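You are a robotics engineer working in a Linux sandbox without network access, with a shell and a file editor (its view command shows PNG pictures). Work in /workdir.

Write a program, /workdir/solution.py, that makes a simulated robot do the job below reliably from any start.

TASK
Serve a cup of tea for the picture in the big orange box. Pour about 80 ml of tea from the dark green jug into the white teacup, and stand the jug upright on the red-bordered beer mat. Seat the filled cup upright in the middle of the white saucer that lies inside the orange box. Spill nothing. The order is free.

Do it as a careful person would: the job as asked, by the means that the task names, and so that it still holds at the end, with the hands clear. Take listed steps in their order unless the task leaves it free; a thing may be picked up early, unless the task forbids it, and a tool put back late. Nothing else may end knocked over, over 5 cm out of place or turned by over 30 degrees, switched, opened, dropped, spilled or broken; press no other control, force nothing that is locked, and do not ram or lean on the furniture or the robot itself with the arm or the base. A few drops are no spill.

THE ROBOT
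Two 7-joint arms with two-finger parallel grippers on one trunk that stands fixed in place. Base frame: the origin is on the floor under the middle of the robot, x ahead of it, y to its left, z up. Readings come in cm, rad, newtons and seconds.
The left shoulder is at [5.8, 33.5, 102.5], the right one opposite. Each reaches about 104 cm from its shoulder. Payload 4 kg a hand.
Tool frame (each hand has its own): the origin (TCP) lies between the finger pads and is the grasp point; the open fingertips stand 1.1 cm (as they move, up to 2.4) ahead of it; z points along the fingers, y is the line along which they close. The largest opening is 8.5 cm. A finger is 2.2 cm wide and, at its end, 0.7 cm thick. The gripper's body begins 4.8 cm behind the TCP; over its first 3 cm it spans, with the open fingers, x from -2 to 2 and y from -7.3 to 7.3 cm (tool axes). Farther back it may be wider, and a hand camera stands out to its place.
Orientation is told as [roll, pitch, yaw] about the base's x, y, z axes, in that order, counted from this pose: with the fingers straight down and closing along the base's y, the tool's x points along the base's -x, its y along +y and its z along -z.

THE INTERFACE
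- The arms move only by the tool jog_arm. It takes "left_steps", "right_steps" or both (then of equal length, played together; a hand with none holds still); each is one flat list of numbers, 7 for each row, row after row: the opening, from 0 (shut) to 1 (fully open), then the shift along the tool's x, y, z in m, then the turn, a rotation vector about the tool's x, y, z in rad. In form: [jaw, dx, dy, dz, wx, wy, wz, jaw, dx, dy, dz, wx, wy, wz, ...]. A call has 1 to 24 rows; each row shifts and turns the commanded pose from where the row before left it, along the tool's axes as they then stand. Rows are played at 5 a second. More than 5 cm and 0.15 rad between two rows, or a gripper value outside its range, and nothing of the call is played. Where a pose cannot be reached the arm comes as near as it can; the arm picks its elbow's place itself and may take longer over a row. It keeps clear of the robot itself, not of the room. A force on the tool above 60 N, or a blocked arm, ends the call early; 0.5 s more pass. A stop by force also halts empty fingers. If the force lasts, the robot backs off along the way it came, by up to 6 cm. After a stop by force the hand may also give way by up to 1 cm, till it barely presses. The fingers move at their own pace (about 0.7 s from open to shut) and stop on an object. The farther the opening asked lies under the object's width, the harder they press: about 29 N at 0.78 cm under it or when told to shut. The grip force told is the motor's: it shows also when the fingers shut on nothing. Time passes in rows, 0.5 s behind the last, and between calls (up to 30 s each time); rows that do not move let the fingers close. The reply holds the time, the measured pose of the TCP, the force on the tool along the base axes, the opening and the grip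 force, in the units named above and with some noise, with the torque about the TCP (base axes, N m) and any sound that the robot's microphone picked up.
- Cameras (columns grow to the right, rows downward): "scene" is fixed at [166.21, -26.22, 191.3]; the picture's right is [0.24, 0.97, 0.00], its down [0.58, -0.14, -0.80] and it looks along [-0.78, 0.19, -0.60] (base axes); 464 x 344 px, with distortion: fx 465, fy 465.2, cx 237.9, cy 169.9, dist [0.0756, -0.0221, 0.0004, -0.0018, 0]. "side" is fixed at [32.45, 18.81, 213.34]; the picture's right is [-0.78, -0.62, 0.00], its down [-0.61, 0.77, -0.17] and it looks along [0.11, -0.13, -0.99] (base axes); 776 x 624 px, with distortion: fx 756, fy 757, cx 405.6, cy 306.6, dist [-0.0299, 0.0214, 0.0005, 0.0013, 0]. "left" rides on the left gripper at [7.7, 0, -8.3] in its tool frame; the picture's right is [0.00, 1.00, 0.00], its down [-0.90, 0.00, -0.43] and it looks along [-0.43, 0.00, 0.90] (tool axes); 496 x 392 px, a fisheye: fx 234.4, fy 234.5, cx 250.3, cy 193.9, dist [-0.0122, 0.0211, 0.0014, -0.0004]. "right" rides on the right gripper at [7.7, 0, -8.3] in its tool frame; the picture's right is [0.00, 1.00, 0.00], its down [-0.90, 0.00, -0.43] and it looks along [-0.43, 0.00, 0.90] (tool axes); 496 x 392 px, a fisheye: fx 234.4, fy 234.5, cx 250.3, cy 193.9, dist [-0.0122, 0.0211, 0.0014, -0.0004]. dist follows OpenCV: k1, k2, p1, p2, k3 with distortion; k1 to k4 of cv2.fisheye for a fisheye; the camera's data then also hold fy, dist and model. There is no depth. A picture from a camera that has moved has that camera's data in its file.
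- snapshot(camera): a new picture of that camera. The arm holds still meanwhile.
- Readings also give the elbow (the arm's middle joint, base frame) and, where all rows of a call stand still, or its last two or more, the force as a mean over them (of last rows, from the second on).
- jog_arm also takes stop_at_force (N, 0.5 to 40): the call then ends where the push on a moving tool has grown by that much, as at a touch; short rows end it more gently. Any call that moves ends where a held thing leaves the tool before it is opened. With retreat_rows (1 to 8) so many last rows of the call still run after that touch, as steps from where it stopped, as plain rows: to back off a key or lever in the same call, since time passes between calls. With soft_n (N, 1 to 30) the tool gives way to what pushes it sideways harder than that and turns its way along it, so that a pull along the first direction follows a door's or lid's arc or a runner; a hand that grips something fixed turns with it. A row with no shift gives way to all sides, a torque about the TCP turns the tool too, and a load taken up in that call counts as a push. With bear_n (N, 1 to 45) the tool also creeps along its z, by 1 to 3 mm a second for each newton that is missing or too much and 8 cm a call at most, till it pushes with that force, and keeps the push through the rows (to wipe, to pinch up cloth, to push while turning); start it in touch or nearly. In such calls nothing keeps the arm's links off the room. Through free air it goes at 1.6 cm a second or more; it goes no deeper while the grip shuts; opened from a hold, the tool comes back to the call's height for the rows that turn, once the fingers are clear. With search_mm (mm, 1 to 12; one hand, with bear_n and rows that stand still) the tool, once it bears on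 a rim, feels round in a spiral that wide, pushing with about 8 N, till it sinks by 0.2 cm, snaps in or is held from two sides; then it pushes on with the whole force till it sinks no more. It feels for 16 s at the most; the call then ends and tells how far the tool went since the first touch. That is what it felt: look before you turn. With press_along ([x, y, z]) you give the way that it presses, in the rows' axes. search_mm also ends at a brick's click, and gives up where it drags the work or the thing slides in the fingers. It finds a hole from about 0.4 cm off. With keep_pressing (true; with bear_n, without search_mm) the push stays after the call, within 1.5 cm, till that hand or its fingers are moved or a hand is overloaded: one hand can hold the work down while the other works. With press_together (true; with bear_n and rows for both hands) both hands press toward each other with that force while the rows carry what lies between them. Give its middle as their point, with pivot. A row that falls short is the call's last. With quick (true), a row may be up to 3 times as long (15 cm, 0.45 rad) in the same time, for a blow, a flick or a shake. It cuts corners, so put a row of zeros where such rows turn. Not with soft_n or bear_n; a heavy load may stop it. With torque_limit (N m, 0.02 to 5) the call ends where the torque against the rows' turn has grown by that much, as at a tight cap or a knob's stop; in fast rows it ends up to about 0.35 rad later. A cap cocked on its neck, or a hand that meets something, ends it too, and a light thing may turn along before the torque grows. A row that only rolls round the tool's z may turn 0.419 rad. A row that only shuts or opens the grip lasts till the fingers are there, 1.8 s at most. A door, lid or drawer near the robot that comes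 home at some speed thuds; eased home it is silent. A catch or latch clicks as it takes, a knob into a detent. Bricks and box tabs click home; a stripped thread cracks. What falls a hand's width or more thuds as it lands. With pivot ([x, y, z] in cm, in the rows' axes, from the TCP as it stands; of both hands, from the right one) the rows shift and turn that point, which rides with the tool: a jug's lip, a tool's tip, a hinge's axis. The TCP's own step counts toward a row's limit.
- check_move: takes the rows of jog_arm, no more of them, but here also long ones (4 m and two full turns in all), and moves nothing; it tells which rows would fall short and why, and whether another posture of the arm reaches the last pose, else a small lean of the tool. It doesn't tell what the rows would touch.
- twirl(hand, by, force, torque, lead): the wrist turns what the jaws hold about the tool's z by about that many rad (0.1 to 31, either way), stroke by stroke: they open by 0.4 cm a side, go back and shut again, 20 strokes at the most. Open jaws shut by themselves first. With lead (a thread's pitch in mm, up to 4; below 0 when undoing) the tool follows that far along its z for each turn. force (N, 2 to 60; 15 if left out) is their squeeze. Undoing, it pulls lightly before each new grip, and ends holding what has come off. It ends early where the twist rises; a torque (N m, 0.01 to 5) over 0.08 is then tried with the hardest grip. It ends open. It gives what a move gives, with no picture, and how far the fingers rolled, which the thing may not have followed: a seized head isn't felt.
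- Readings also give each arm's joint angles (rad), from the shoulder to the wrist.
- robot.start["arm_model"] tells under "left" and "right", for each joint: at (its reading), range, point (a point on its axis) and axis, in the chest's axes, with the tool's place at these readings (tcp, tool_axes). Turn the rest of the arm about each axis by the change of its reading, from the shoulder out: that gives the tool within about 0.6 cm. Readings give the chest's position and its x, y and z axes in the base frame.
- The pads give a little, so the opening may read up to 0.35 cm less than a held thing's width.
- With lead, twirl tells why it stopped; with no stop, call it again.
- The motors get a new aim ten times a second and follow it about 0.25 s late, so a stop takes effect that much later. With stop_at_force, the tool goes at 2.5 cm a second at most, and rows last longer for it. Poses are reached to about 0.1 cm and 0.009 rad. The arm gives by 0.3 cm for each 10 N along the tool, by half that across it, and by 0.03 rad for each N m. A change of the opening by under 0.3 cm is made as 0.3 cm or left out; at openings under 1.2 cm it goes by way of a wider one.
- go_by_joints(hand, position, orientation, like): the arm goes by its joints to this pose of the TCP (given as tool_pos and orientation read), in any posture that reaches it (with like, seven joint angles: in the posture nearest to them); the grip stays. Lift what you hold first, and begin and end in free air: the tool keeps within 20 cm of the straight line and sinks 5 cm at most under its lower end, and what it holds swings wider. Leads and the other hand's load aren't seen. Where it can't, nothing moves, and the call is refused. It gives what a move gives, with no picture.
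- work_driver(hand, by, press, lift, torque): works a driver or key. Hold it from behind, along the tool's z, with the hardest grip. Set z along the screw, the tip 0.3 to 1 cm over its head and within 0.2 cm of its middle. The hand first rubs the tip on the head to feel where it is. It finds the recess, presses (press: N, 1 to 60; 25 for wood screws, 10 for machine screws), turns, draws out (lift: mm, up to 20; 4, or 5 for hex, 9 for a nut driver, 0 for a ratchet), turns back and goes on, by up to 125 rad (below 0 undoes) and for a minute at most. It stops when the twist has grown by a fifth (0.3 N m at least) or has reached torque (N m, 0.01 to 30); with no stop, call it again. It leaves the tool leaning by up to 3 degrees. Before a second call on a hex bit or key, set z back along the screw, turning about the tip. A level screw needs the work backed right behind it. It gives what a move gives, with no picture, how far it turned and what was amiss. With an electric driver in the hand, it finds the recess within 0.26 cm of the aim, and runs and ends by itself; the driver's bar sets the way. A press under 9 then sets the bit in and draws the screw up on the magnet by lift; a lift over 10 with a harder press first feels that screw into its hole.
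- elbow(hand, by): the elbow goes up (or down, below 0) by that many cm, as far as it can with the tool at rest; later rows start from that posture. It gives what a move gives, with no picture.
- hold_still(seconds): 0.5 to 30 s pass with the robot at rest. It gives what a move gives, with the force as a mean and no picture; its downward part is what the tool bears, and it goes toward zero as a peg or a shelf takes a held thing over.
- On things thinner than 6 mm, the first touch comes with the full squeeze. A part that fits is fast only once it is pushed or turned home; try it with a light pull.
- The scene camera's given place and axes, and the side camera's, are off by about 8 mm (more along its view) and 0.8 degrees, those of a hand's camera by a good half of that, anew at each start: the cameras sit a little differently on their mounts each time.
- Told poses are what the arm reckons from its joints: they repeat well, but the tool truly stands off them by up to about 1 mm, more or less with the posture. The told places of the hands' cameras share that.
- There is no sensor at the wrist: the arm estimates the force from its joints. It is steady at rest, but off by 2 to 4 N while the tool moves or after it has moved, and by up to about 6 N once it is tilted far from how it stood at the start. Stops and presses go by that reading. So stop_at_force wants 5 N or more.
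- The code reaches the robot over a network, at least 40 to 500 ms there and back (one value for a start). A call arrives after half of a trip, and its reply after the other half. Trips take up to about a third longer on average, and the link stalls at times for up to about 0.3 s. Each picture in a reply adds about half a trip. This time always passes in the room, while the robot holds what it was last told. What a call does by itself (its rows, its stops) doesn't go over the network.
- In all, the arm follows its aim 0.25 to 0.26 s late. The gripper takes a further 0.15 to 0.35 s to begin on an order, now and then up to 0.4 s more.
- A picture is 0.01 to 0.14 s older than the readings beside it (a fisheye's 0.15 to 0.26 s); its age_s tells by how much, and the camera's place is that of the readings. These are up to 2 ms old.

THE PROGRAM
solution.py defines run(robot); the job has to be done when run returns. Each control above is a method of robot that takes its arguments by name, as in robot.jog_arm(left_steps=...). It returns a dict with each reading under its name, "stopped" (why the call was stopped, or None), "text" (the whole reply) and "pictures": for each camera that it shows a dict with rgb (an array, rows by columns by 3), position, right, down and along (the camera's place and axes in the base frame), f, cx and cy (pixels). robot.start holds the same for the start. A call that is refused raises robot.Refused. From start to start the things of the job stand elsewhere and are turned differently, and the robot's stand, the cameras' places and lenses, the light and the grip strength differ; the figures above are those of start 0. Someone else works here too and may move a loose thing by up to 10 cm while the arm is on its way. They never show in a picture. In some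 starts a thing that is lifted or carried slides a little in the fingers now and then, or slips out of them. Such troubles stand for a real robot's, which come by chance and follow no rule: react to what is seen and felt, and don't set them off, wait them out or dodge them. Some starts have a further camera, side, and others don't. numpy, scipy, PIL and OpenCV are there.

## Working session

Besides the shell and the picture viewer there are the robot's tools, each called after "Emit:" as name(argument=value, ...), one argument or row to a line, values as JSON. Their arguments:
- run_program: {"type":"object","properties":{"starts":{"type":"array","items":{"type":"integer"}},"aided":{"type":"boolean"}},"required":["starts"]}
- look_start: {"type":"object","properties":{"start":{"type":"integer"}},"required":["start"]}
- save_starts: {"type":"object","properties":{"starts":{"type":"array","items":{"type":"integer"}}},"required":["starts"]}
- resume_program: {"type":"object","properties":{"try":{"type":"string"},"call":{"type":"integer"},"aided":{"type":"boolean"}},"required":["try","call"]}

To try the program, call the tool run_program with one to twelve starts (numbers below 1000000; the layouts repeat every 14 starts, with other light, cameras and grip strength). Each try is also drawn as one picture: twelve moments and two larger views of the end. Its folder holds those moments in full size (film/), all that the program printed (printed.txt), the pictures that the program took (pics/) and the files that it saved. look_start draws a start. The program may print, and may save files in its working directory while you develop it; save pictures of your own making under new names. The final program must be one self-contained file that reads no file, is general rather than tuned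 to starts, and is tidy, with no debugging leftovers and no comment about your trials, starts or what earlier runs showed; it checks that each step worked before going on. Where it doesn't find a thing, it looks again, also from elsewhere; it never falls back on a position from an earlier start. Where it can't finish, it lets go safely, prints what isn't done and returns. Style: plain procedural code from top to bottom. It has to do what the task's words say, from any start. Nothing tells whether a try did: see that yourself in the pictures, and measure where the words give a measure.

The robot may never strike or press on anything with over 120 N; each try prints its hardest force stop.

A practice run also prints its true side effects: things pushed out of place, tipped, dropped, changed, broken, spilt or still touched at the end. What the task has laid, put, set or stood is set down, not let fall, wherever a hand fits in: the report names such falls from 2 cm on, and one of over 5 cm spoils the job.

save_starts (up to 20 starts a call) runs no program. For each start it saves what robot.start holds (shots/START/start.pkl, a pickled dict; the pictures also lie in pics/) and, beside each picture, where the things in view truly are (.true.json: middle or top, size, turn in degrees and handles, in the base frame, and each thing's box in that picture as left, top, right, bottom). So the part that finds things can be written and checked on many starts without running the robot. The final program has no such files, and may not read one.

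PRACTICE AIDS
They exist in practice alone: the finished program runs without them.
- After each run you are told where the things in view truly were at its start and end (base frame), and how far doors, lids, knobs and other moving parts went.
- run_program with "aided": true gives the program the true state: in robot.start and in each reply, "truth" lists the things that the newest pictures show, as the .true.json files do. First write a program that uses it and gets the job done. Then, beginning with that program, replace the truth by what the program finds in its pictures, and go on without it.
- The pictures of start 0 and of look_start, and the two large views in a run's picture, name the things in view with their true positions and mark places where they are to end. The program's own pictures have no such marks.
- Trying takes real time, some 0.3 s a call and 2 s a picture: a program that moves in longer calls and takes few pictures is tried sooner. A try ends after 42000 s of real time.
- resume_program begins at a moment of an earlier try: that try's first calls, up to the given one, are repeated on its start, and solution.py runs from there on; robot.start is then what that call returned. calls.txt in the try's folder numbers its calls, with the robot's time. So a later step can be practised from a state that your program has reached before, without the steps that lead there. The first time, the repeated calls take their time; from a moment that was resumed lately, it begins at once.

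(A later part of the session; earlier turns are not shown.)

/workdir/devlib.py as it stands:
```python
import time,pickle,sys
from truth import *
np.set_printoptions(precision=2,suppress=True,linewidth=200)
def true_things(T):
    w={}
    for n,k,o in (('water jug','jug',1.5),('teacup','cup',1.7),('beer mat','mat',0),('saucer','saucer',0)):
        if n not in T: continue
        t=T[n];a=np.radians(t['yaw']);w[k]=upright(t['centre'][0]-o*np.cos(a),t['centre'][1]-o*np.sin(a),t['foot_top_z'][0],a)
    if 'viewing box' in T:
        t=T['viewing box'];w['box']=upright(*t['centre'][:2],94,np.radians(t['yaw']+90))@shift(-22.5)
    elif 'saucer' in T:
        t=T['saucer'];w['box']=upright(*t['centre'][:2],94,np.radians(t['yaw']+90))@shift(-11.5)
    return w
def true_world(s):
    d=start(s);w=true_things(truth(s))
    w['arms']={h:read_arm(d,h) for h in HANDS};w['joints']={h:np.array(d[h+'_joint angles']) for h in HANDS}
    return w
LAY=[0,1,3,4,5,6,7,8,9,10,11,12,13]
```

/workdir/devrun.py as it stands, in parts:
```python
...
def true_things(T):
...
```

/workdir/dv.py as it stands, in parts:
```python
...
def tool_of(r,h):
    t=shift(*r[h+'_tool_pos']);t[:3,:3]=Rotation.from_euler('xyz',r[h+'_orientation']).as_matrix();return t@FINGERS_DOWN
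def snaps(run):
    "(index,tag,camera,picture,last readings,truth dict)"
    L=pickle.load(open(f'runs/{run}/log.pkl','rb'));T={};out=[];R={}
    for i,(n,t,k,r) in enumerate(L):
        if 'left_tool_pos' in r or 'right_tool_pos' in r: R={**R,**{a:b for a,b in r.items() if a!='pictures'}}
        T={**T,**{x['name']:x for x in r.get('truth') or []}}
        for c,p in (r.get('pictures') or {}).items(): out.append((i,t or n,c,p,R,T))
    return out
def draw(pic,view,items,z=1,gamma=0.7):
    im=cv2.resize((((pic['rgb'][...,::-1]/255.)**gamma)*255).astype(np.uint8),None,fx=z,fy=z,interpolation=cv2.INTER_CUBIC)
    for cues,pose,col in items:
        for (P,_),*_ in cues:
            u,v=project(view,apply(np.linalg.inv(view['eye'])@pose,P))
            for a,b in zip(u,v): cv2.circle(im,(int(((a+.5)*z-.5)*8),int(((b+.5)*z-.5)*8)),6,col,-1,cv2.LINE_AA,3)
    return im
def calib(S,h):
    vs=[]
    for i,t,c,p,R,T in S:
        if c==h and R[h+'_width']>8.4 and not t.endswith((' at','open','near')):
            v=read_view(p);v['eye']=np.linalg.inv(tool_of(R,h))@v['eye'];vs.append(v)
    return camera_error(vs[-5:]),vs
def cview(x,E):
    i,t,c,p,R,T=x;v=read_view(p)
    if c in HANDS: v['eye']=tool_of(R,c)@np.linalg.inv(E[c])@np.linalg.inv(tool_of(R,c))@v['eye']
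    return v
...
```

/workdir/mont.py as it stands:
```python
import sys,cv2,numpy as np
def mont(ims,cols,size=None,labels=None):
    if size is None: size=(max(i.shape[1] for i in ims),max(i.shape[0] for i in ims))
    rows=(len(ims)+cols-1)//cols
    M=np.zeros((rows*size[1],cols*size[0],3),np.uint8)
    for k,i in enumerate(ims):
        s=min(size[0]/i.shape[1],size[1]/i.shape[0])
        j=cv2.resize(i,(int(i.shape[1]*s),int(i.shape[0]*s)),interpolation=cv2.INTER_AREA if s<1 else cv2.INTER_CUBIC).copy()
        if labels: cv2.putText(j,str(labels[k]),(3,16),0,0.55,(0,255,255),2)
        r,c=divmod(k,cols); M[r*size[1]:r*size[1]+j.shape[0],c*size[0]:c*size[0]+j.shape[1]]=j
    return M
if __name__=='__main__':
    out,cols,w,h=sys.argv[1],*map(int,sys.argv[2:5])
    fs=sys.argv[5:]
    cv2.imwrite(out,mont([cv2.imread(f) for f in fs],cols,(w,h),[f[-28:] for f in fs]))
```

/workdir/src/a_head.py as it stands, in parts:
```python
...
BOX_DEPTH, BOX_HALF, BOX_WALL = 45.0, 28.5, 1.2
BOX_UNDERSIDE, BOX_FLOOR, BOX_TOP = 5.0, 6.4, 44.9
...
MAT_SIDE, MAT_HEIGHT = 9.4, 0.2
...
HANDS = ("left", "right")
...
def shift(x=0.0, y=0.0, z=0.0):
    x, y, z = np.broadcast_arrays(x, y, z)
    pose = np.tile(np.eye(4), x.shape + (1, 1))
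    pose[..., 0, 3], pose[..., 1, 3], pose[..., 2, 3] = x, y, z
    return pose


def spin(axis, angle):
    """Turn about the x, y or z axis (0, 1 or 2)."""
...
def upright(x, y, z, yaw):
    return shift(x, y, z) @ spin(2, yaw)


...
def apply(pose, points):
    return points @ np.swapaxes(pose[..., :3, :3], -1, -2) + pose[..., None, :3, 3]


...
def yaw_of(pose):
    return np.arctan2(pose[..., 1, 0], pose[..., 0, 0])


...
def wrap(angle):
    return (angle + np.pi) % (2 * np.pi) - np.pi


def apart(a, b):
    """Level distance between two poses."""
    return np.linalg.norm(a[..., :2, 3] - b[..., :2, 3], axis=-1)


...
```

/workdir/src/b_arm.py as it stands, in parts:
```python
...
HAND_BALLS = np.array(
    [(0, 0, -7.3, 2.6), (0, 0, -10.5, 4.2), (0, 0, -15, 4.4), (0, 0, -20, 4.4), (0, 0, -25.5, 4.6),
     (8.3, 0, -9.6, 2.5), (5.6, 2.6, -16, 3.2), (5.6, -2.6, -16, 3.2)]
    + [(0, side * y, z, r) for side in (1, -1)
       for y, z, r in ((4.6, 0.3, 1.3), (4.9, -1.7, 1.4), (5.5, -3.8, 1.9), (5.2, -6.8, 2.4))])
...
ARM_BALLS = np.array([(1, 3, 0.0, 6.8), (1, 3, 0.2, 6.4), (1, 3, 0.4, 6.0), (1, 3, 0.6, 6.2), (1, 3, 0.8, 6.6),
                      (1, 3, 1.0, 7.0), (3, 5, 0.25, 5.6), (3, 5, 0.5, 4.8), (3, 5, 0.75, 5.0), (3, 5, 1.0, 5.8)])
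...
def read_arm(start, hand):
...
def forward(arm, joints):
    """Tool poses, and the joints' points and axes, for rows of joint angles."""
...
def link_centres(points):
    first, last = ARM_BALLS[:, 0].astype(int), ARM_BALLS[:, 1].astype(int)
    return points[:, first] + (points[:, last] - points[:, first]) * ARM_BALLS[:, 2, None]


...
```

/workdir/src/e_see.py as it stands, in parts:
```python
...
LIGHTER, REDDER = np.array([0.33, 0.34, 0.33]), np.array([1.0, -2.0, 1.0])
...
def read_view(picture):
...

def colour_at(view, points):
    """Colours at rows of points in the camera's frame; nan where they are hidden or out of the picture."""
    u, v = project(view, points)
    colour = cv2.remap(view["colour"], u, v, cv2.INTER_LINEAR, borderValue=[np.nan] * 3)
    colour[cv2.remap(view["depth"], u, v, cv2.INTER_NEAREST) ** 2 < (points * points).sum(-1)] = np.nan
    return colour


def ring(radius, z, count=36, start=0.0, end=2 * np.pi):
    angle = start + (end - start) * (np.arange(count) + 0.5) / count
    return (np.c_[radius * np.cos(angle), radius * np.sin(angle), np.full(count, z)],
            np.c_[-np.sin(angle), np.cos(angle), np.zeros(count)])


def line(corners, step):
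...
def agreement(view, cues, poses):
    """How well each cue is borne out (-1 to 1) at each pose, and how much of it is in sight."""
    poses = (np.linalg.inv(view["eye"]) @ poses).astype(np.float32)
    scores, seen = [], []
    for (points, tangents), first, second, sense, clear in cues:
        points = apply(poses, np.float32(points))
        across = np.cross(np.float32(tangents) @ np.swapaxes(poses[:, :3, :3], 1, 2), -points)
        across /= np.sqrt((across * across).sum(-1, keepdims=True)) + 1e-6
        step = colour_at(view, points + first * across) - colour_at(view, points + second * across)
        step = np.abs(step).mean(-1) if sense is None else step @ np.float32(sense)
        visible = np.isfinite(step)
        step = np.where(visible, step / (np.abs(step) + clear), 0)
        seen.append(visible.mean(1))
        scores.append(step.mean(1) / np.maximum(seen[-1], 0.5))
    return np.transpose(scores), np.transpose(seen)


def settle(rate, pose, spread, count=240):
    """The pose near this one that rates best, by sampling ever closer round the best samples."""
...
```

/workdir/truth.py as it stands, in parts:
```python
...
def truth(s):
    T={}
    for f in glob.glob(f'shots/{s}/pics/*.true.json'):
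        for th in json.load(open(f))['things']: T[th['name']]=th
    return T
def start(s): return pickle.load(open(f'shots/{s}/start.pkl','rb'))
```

View /workdir/my/a.png

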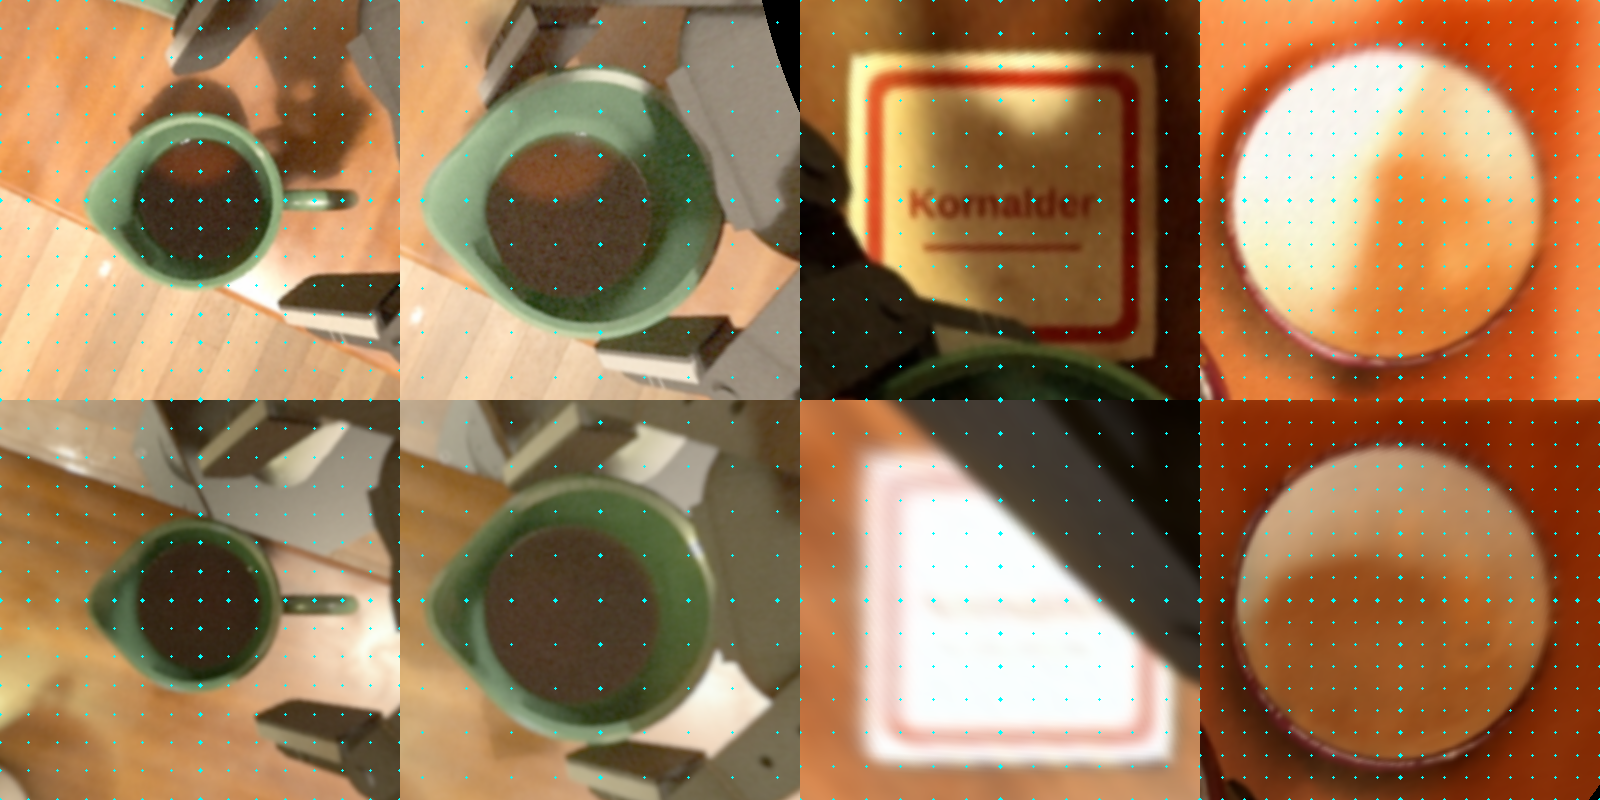

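```bash
cd /workdir; cat > src/f_find.py <<'EOF'
# ---------------------------------------------------------------- finding

JUG_RIM = [(-2.75, 1.35), (-3.3, 0.8), (-3.65, 0.3), (-3.65, -0.3), (-3.3, -0.8), (-2.75, -1.35), (-1.95, -2.15)]
HANDLES = {"jug": [(3.5, 0, 7.85), (4.8, 0, 8.0), (5.7, 0, 7.4), (6.15, 0, 6.3), (5.9, 0, 4.3)],
           "cup": [(4.4, 0, 5.0), (5.6, 0, 5.3), (6.6, 0, 4.7), (6.95, 0, 3.6), (6.4, 0, 2.4)]}
SURE = {"jug": 0.3, "cup": 0.3, "mat": 0.3, "saucer": 0.3}


def body_cues(name, slack):
    """What tells where the thing stands; slack is how far off (cm) it may be tried."""
    count = 24 if slack > 0.25 else 60
    if name == "cup":
        rim = ring(3.9, 6.05, count)
        return [(rim, 0, -0.2 - 2 * slack, REDDER, 0.4), (rim, 0, 0.2 + 2 * slack, REDDER, 0.4)]
    if name == "jug":
        rim = ring(2.87, 8.5, count)
        return [(rim, 0.15 - slack, 0.15 + slack, GREENER - 0.5 * LIGHTER, 0.3), (rim, -0.3, 1.5, GREENER, 0.3),
                (rim, -2.0, 1.5, -LIGHTER, 0.4)]
    if name == "saucer":
        rim = ring(7.2, 2.25, count)
        return [(rim, -0.1 - slack, -0.1 + slack, None, 0.15), (rim, -0.9, 0.9, WHITER, 0.2)]
    square = np.array([(1, -1, 0), (1, 1, 0), (-1, 1, 0), (-1, -1, 0), (1, -1, 0)])
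    border, edge = (line(square * half + [0, 0, MAT_HEIGHT], 8 * half / count) for half in (3.8, 4.65))
    return [(border, 0, -0.3 - 2 * slack, REDDER - LIGHTER, 0.2), (edge, -slack - 0.1, slack + 0.1, WHITER + LIGHTER, 0.4)]


def turn_cues(name, slack):
    """What tells how a jug or cup is turned."""
    handle = line(HANDLES[name], 0.3)
    sense = GREENER - 0.5 * LIGHTER if name == "jug" else WHITER + 0.5 * LIGHTER
    cues = [(handle, 0, side * (0.45 + 2 * slack), sense, 0.3) for side in (1, -1)]
    if name == "jug":
        spout = line([(x, y, 8.5) for x, y in [(-1.95, 2.15)] + JUG_RIM], 0.3)
        cues.append((spout, 0.15 - slack, 0.15 + slack, sense, 0.3))
    return cues


def peaks(poses, scores, count, gap):
    """The best poses, no two of them nearer than gap."""
    found = []
    for _ in range(count):
        found.append(poses[np.argmax(scores)])
        scores = np.where(apart(poses, found[-1]) < gap, -9, scores)
    return found


def rated(view, cues, poses):
    return np.concatenate([agreement(view, cues, poses[k:k + 4000])[0].mean(1) for k in range(0, len(poses), 4000)])


def find(view, name, places):
    """The thing's likeliest pose near these poses, how sure that is, and how sure its turn is."""
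    if name == "mat":
        places = np.concatenate([places @ spin(2, yaw) for yaw in np.arange(6) * np.pi / 12])
    results = []
    for pose in peaks(places, rated(view, body_cues(name, 0.35), places), 4, 2.5):
        fine = np.clip(np.linalg.norm(pose[:3, 3] - view["eye"][:3, 3]) / 250, 0.08, 0.24)
        turn = 0.1 * (name == "mat")
        for slack, spread in ((0.24, [0.5, 0.5, 0, 0, 0, turn]), (fine, [0.1, 0.1, 0, 0, 0, turn / 3])):
            cues = body_cues(name, slack)
            pose = settle(lambda poses: rated(view, cues, poses), pose, spread, 100)
        scores, seen = agreement(view, cues, pose[None])
        results.append(((scores.mean() + scores.min()) / 2, seen.min(), pose, fine))
    score, seen, pose, fine = max(results, key=lambda result: result[0])
    if name not in HANDLES:
        return pose, score, 1.0
    turned = pose @ spin(2, np.radians(np.arange(0, 360, 1.5)))
    scores = rated(view, turn_cues(name, fine), turned)
    return turned[scores.argmax()], score, scores.max()
EOF
cat > v5.py <<'EOF'
exec(open('dv.py').read())
def grid(P,r,step=0.6):
    a=np.arange(-r,r+.01,step);x,y=np.meshgrid(a,a);return upright(P[0,3]+x.ravel()+3.1,P[1,3]+y.ravel()-2.2,P[2,3],0)
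for run in sys.argv[1:]:
    S=snaps(run);E={h:calib(S,h)[0] for h in HANDS}
    for x in S:
        i,tag,c,p,R,T=x;W=true_things(T)
        if c not in HANDS or not(tag.endswith(('standoff','near','released')) or tag in('start','beside','mouth','tip 62 later','look')): continue
        v=cview(x,E);o=[];t=time.time()
        for n in ('jug','cup','mat','saucer'):
            if n=='jug' and tag in('beside','tip 62 later') or n=='cup' and tag=='mouth': o.append(' '*34);continue
            P,sc,ts=find(v,n,grid(W[n],13));d=P[:2,3]-W[n][:2,3];dist=np.linalg.norm(W[n][:3,3]-v['eye'][:3,3])
            ok=np.hypot(*d)<2
            o.append('%s %3d %.2f '%(n[:3],dist,sc)+('%5.2f %5.2f %4d %.2f'%(*d,np.degrees(wrap(yaw_of(P)-yaw_of(W[n]))) if n in HANDLES else 0,ts) if ok else '-'+' '*20))
        print('%-13s %s'%(tag,c[0]),'|'.join(o),'%.1f'%(time.time()-t))
EOF
python3 v5.py 011_start7 011_start8
```

```text
start         r jug  73 0.30 -                    |cup  44 0.37 -0.09 -0.07    4 0.47|mat  52 0.26 -                    |sau  42 0.59 -0.79  0.34    0 1.00 0.6
start         l jug  60 0.24 -                    |cup  66 0.35  0.07  0.62 -140 0.18|mat  74 0.51 -0.26  0.87    0 1.00|sau 101 0.00 -                     0.7
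jug standoff  l jug  24 0.48  0.04 -0.11   -2 0.54|cup  41 0.07 -                    |mat  38 0.33  0.29  0.21    0 1.00|sau  72 0.00 -                     0.8
jug near      l jug  20 0.51  0.09  0.36    2 0.55|cup  41 0.00 -                    |mat  37 0.18 -                    |sau  73 0.00 -                     0.8
beside        l                                   |cup  19 0.65 -0.02 -0.09    0 0.80|mat  20 0.65 -0.11  0.03    0 1.00|sau  46 0.00 -                     0.6
tip 62 later  l                                   |cup  14 0.58  0.15  0.08    1 0.50|mat  24 0.78 -0.10  0.01    0 1.00|sau  40 0.00 -                     0.6
jug released  l jug  24 0.48 -0.04  0.00   -1 0.52|cup  29 0.56  0.01 -0.19    0 0.81|mat  25 0.22 -                    |sau  48 0.03 -                     0.7
cup standoff  r jug  32 0.43 -0.88 -0.32    1 0.40|cup  23 0.60  0.12  0.13    1 0.52|mat  32 0.46 -0.28  0.23    0 1.00|sau  43 0.08 -                     0.7
cup near      r jug  27 0.41 -1.02 -0.25    0 0.39|cup  18 0.64  0.07  0.12    3 0.46|mat  27 0.53 -0.22  0.16    0 1.00|sau  42 0.00 -                     0.7
mouth         r jug  42 0.05 -                    |                                  |mat  43 0.23 -                    |sau  27 0.72  0.01  0.48    0 1.00 0.5
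cup released  r jug  51 0.06 -                    |cup  23 0.53  0.24 -0.04   -1 0.63|mat  51 0.23 -                    |sau  24 0.68  0.24  0.03    0 1.00 0.7
start         r jug  54 0.46 -                    |cup  59 0.29 -0.02 -0.10   -3 0.36|mat  73 0.22 -                    |sau  49 0.77 -0.91 -0.23    0 1.00 0.7
start         l jug  36 0.60  0.33 -0.26    0 0.58|cup  40 0.34 -0.18 -0.30   -1 0.45|mat  42 0.64  0.21 -0.37    0 1.00|sau  64 0.39 -                     0.7
jug standoff  l jug  26 0.55  0.01  0.15    0 0.63|cup  33 0.42 -0.28  0.03    0 0.42|mat  33 0.64  0.15 -0.04    0 1.00|sau  64 0.00 -                     0.7
jug near      l jug  21 0.55  0.22  0.04    0 0.68|cup  28 0.48 -0.17 -0.05    0 0.40|mat  30 0.52  0.25 -0.09    0 1.00|sau  60 0.00 -                     0.7
beside        l                                   |cup  20 0.61  0.21 -0.12    1 0.49|mat  30 0.43  0.72 -0.20    0 1.00|sau  56 0.00 -                     0.5
tip 62 later  l                                   |cup  15 0.64  0.12  0.16   -1 0.39|mat  33 0.60  0.51 -0.04    0 1.00|sau  45 0.00 -                     0.6
jug released  l jug  26 0.52  0.16 -0.08   -1 0.57|cup  39 0.37 -0.08  0.14   -1 0.76|mat  26 0.25 -                    |sau  81 0.00 -                     0.7
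cup standoff  r jug  36 0.42  0.87 -0.56 -163 0.44|cup  23 0.54  0.24  0.23   -3 0.58|mat  37 0.19 -                    |sau  48 0.00 -                     0.7
cup near      r jug  33 0.29 -                    |cup  19 0.56  0.13  0.20   -1 0.69|mat  33 0.43  0.17  0.56    0 1.00|sau  48 0.00 -                     0.7
mouth         r jug  69 0.19 -                    |                                  |mat  69 0.33 -                    |sau  28 0.70 -0.09  0.17    0 1.00 0.5
cup released  r jug  84 0.01 -                    |cup  23 0.50  0.21  0.22   -2 0.36|mat  84 0.04 -                    |sau  24 0.67  0.15  0.30    0 1.00 0.7
```

```bash
cd /workdir
python3 - <<'EOF'
s=open('/workdir/src/e_see.py').read()
s=s.replace('''        step = colour_at(view, points + first * across) - colour_at(view, points + second * across)
        step = np.abs(step).mean(-1) if sense is None else step @ np.float32(sense)
''','''        here, there = colour_at(view, points + first * across), colour_at(view, points + second * across)
        step = np.abs(here - there) @ np.float32(LIGHTER) if sense is None else (here - there) @ np.float32(sense)
''')
s=s.replace('''def colour_at(''','''def hide(view, balls):
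    """Mark what lies behind these balls as hidden."""
    fx, fy, cx, cy = view["lens"]
    rows, columns = view["depth"].shape
    u, v = np.meshgrid((np.arange(1.5, columns, 4) - cx) / fx, (np.arange(1.5, rows, 4) - cy) / fy)
    radius = np.hypot(u, v) + 1e-6
    angle = radius if view["fisheye"] else np.arctan(radius)
    rays = np.stack([np.sin(angle) * u / radius, np.sin(angle) * v / radius, np.cos(angle)], -1)
    centres = apply(np.linalg.inv(view["eye"]), balls[:, :3])
    along, distance = rays @ centres.T, np.linalg.norm(centres, axis=1)
    met = (along > 0) & (distance ** 2 - along ** 2 < balls[:, 3] ** 2) & (distance > balls[:, 3])
    depth = np.where(met, distance, 1000).min(-1).astype(np.float32)
    view["depth"] = cv2.resize(depth, (columns, rows), interpolation=cv2.INTER_NEAREST)


def colour_at(''')
open('/workdir/src/e_see.py','w').write(s)
EOF
cat >> src/f_find.py <<'EOF'


def box_cues(slack, step):
    """The edges of the box's top, walls and floor."""
    cues = []
    for x, z in itertools.product((0, BOX_DEPTH), (BOX_UNDERSIDE + 0.7, BOX_TOP)):
        cues.append(line([(x, -BOX_HALF, z), (x, BOX_HALF, z)], step))
    for y in (-BOX_HALF, BOX_HALF):
        cues += [line([(0, y, z), (BOX_DEPTH, y, z)], step) for z in (BOX_UNDERSIDE, BOX_TOP)]
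        cues += [line([(x, y, BOX_UNDERSIDE), (x, y, BOX_TOP)], step) for x in (0, BOX_DEPTH)]
    return cues


def box_score(views, poses, slack, step):
    edges = box_cues(slack, step)
    total = np.zeros(len(poses))
    for view, k in itertools.product(views, range(0, len(poses), 8000)):
        on, seen = agreement(view, [(edge, slack, -slack, None, 0.25) for edge in edges], poses[k:k + 8000])
        off = [agreement(view, [(edge, side * slack, 3 * side * slack, None, 0.25) for edge in edges], poses[k:k + 8000])[0]
               for side in (1, -1)]
        total[k:k + 8000] += (np.maximum(on - np.minimum(*off), 0) ** 2 * np.maximum(seen, 0.5)).sum(1)
    return total
EOF
cat >> dv.py <<'EOF'
def robot_balls(d,arms):
    B=[arms['left']['trunk']]
    for h in HANDS:
        _,pts,_=forward(arms[h],np.array(d[h+'_joint angles'])[None])
        B+=[np.c_[link_centres(pts)[0],ARM_BALLS[:,3]],np.c_[apply(tool_of(d,h),HAND_BALLS[:,:3]),HAND_BALLS[:,3]]]
    return np.concatenate(B)
EOF
cat > v6.py <<'EOF'
exec(open('dv.py').read())
ims=[]
for s in map(int,sys.argv[1:]):
    d=start(s);W=true_things(truth(s));arms={h:read_arm(d,h) for h in HANDS};V={}
    for c,p in d['pictures'].items():
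        V[c]=read_view(p);hide(V[c],robot_balls(d,arms))
    t=time.time();o=[]
    x,y,a=np.meshgrid(np.arange(35,110,4.),np.arange(-70,71,4.),np.radians(np.arange(-72,73,6.)))
    G=upright(x.ravel()+.7,y.ravel()+1.1,94,a.ravel()+.04)@shift(-22.5)
    SC={c:box_score([v],G,2.5,8) for c,v in V.items()}
    for cams in (('scene','left','right','side'),('scene','left','right')):
        vs=[V[c] for c in cams if c in V];res=[]
        for P in peaks(G,sum(SC[c] for c in cams if c in V),5,5):
            P=settle(lambda ps:box_score(vs,ps,1.3,6),P,[2,2,0,0,0,.04],60)
            res.append((box_score(vs,P[None],1.3,3)[0],P))
        def err(P): D=np.linalg.inv(W['box'])@P;return np.array([D[0,3],D[1,3],np.degrees(yaw_of(D))])
        sc,P=max(res,key=lambda r:r[0]);wrong=max([r[0] for r in res if abs(err(r[1])).max()>4],default=0)
        o.append('%.2f (%.2f) %s'%(sc,wrong,err(P)))
    print(s,*o,{c[:2]:round(box_score([v],P[None],1.3,3)[0],2) for c,v in V.items()},'%.1f'%(time.time()-t))
    for c in ('scene','left','right'):
        im=draw(d['pictures'][c],V[c],[([(e,) for e in box_cues(1,1.5)],P,(0,255,0))]);im[V[c]['depth']<999]//=2;ims.append(im)
cv2.imwrite('my/a.png',mont(ims[:15],3,(460,345)))
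EOF
python3 v6.py 0 1 3 4 5 6 7 8 9 10 11 12 13 14 15 17 18 19
```

```text
0 1.88 (1.88) [ -3.8    1.28 -10.47] 1.61 (1.61) [-1.87  0.76 -9.5 ] {'sc': np.float64(1.28), 'ri': np.float64(0.31), 'le': np.float64(0.02), 'si': np.float64(0.21)} 6.0
1 1.31 (1.31) [-18.57  14.36   9.37] 1.33 (1.33) [ -6.65  98.95 -22.91] {'sc': np.float64(1.25), 'ri': np.float64(0.0), 'le': np.float64(0.08), 'si': np.float64(0.0)} 6.2
3 1.16 (1.16) [  35.01   24.99 -114.27] 0.77 (0.77) [-2.06  7.3  -2.27] {'sc': np.float64(0.3), 'ri': np.float64(0.18), 'le': np.float64(0.3), 'si': np.float64(0.19)} 6.0
4 1.47 (1.47) [18.61 24.05 81.  ] 1.34 (1.34) [  7.06  55.85 -11.81] {'sc': np.float64(0.96), 'ri': np.float64(0.31), 'le': np.float64(0.07), 'si': np.float64(0.16)} 5.9
5 1.83 (1.83) [ 17.84  53.66 -13.07] 0.89 (0.89) [23.42 33.92 57.67] {'sc': np.float64(0.54), 'ri': np.float64(0.06), 'le': np.float64(0.29), 'si': np.float64(0.32)} 6.1
6 1.65 (1.65) [-5.27 -5.71 -0.24] 1.03 (1.03) [-31.46  15.51 -11.  ] {'sc': np.float64(0.4), 'ri': np.float64(0.07), 'le': np.float64(0.56), 'si': np.float64(0.22)} 5.3
7 1.69 (1.69) [-22.96  56.14  -1.99] 1.17 (1.17) [ 4.61 34.03 62.73] {'sc': np.float64(0.42), 'ri': np.float64(0.03), 'le': np.float64(0.72), 'si': np.float64(0.05)} 6.0
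8 1.43 (1.43) [ 28.24  24.74 -88.16] 0.97 (0.97) [ 17.81  79.83 -76.79] {'sc': np.float64(0.46), 'ri': np.float64(0.4), 'le': np.float64(0.11), 'si': np.float64(0.05)} 5.6
9 2.12 (1.93) [-1.05  1.57 -2.93] 1.21 (1.21) [-7.04  1.46  9.19] {'sc': np.float64(1.01), 'ri': np.float64(0.08), 'le': np.float64(0.11), 'si': np.float64(0.14)} 5.9
10 1.29 (1.29) [-28.09  40.13   3.74] 1.47 (1.47) [-14.68  37.92   9.83] {'sc': np.float64(1.22), 'ri': np.float64(0.2), 'le': np.float64(0.06), 'si': np.float64(0.04)} 6.1
11 1.58 (1.58) [ 0.17  1.04 11.64] 1.65 (1.65) [-16.79 103.62 -29.25] {'sc': np.float64(1.55), 'ri': np.float64(0.0), 'le': np.float64(0.09), 'si': np.float64(0.0)} 5.8
12 1.55 (1.27) [-1.46  0.81  0.07] 0.96 (0.96) [ 26.55  34.41 -88.56] {'sc': np.float64(0.47), 'ri': np.float64(0.45), 'le': np.float64(0.03), 'si': np.float64(0.42)} 6.0
13 1.26 (1.26) [  5.25  52.36 -10.08] 1.20 (1.20) [  5.85  53.57 -12.18] {'sc': np.float64(1.13), 'ri': np.float64(0.07), 'le': np.float64(0.0), 'si': np.float64(0.1)} 6.2
14 0.97 (0.97) [-18.21   4.05 -16.  ] 1.17 (1.17) [-12.22  31.05 -42.18] {'sc': np.float64(1.04), 'ri': np.float64(0.03), 'le': np.float64(0.1), 'si': np.float64(0.27)} 5.8
15 2.04 (1.56) [-0.69 -1.08 -1.19] 0.97 (0.97) [-13.97  53.19   1.16] {'sc': np.float64(0.37), 'ri': np.float64(0.06), 'le': np.float64(0.54), 'si': np.float64(0.12)} 5.9
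17 1.75 (1.75) [-5.59 -0.28 -9.73] 1.35 (1.19) [-2.6   0.4  -0.27] {'sc': np.float64(0.88), 'ri': np.float64(0.05), 'le': np.float64(0.42), 'si': np.float64(0.15)} 5.9
18 1.05 (1.05) [  6.55  58.21 -23.02] 1.16 (1.16) [  0.56  52.85 -12.71] {'sc': np.float64(1.12), 'ri': np.float64(0.04), 'le': np.float64(0.0), 'si': np.float64(0.11)} 5.9
19 1.82 (1.82) [ 19.64  51.97 -11.52] 1.30 (1.30) [ 1.99 -5.53 -3.04] {'sc': np.float64(1.25), 'ri': np.float64(0.06), 'le': np.float64(0.0), 'si': np.float64(0.07)} 5.3
```

View /workdir/my/a.png

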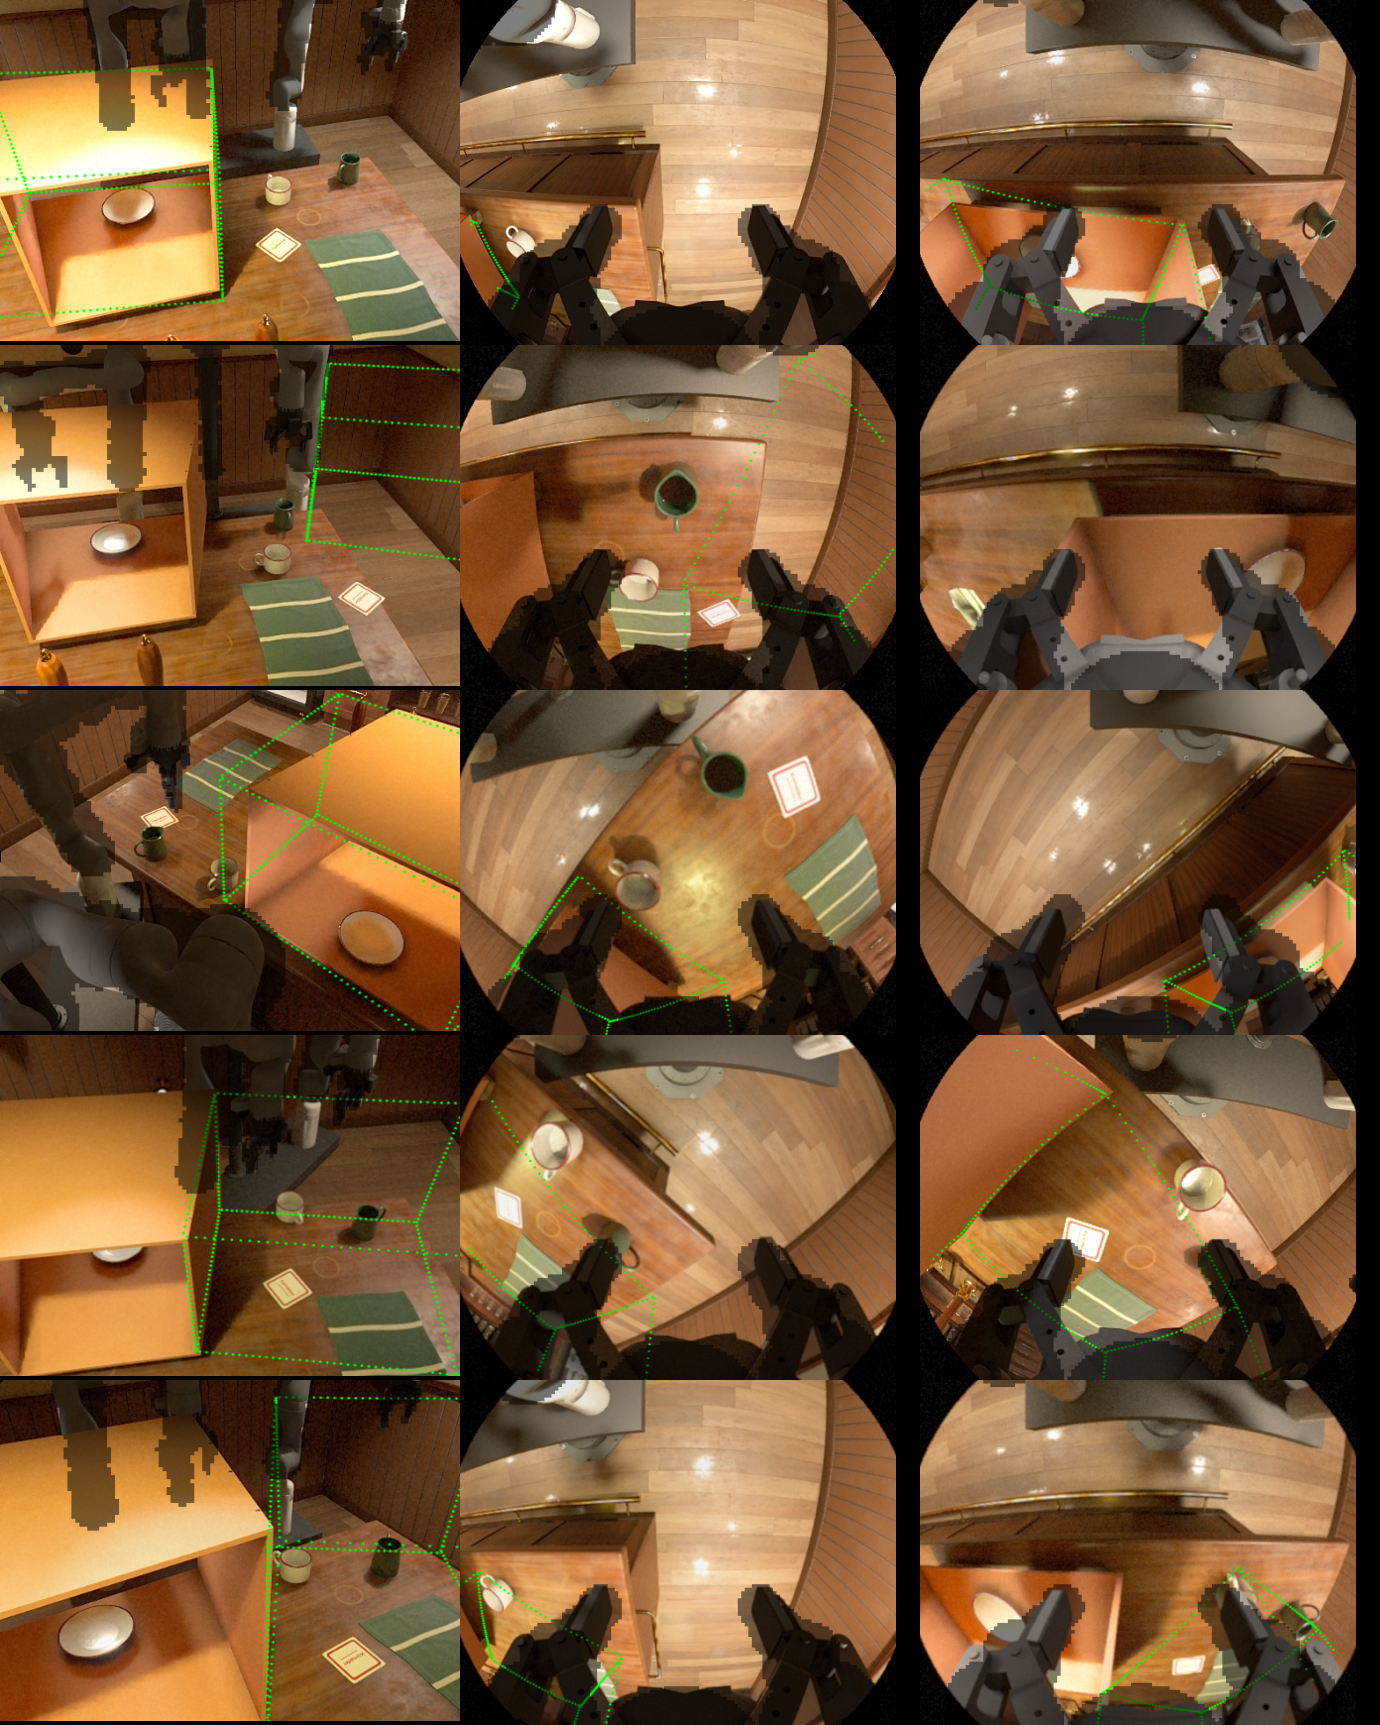

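```bash
cd /workdir; python3 mont.py my/a.png 6 270 200 $(for s in 0 1 3 4 5 6 7 8 9 10 11 12 13 14 15 17 18 19; do echo shots/$s/pics/000_scene.png shots/$s/pics/000_side.png; done)
```

```text
(no output)
```

View /workdir/my/a.png

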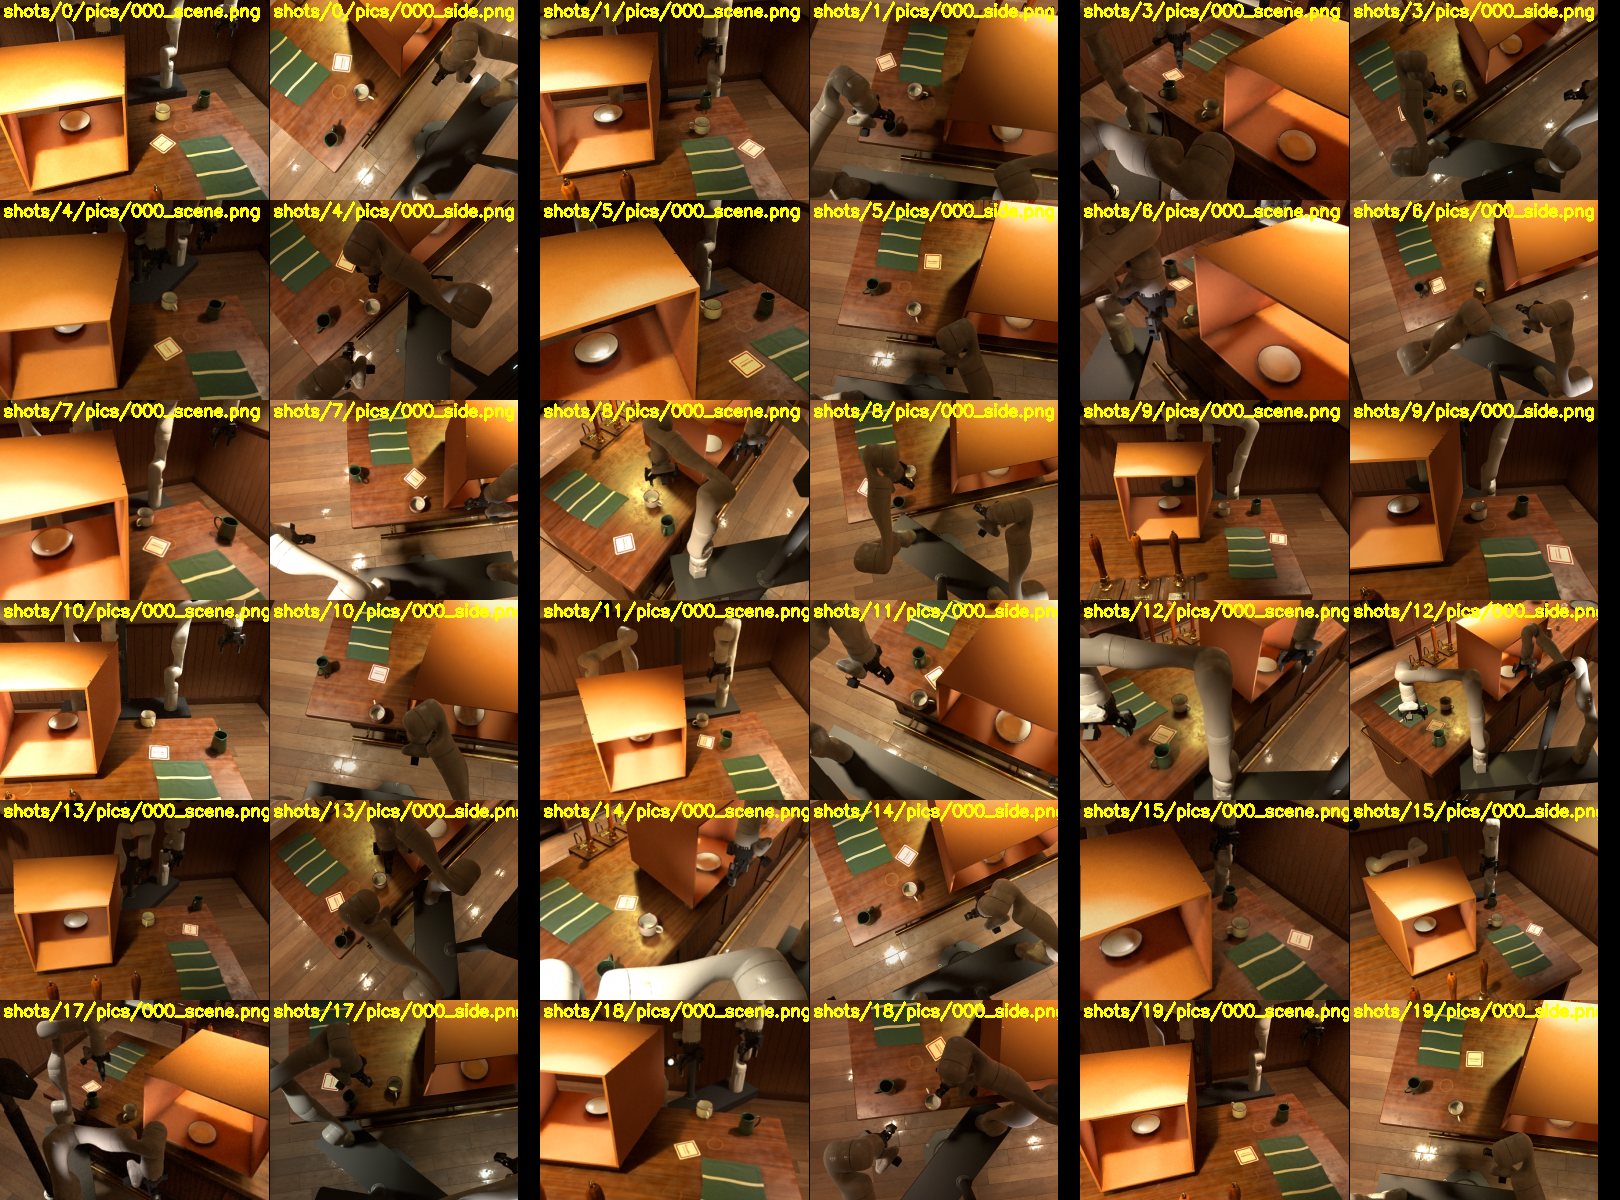

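Emit:
save_starts(
  starts=[20,21,22,23,24,25,26,27,28,29,31,32,33,34,35,36,37,38,39,40],
)

```text
shots/20: start.pkl, pics/000_scene.true.json, pics/000_right.true.json, pics/000_left.true.json, pics/000_side.true.json
shots/21: start.pkl, pics/000_scene.true.json, pics/000_right.true.json, pics/000_left.true.json, pics/000_side.true.json
shots/22: start.pkl, pics/000_scene.true.json, pics/000_right.true.json, pics/000_left.true.json, pics/000_side.true.json
shots/23: start.pkl, pics/000_scene.true.json, pics/000_right.true.json, pics/000_left.true.json, pics/000_side.true.json
shots/24: start.pkl, pics/000_scene.true.json, pics/000_right.true.json, pics/000_left.true.json, pics/000_side.true.json
shots/25: start.pkl, pics/000_scene.true.json, pics/000_right.true.json, pics/000_left.true.json, pics/000_side.true.json
shots/26: start.pkl, pics/000_scene.true.json, pics/000_right.true.json, pics/000_left.true.json, pics/000_side.true.json
shots/27: start.pkl, pics/000_scene.true.json, pics/000_right.true.json, pics/000_left.true.json, pics/000_side.true.json
shots/28: start.pkl, pics/000_scene.true.json, pics/000_right.true.json, pics/000_left.true.json, pics/000_side.true.json
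shots/29: start.pkl, pics/000_scene.true.json, pics/000_right.true.json, pics/000_left.true.json, pics/000_side.true.json
shots/31: start.pkl, pics/000_scene.true.json, pics/000_right.true.json, pics/000_left.true.json, pics/000_side.true.json
shots/32: start.pkl, pics/000_scene.true.json, pics/000_right.true.json, pics/000_left.true.json, pics/000_side.true.json
shots/33: start.pkl, pics/000_scene.true.json, pics/000_right.true.json, pics/000_left.true.json, pics/000_side.true.json
shots/34: start.pkl, pics/000_scene.true.json, pics/000_right.true.json, pics/000_left.true.json, pics/000_side.true.json
shots/35: start.pkl, pics/000_scene.true.json, pics/000_right.true.json, pics/000_left.true.json, pics/000_side.true.json
shots/36: start.pkl, pics/000_scene.true.json, pics/000_right.true.json, pics/000_left.true.json, pics/000_side.true.json
shots/37: start.pkl, pics/000_scene.true.json, pics/000_right.true.json, pics/000_left.true.json, pics/000_side.true.json
shots/38: start.pkl, pics/000_scene.true.json, pics/000_right.true.json, pics/000_left.true.json, pics/000_side.true.json
shots/39: start.pkl, pics/000_scene.true.json, pics/000_right.true.json, pics/000_left.true.json, pics/000_side.true.json
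shots/40: start.pkl, pics/000_scene.true.json, pics/000_right.true.json, pics/000_left.true.json, pics/000_side.true.json
```

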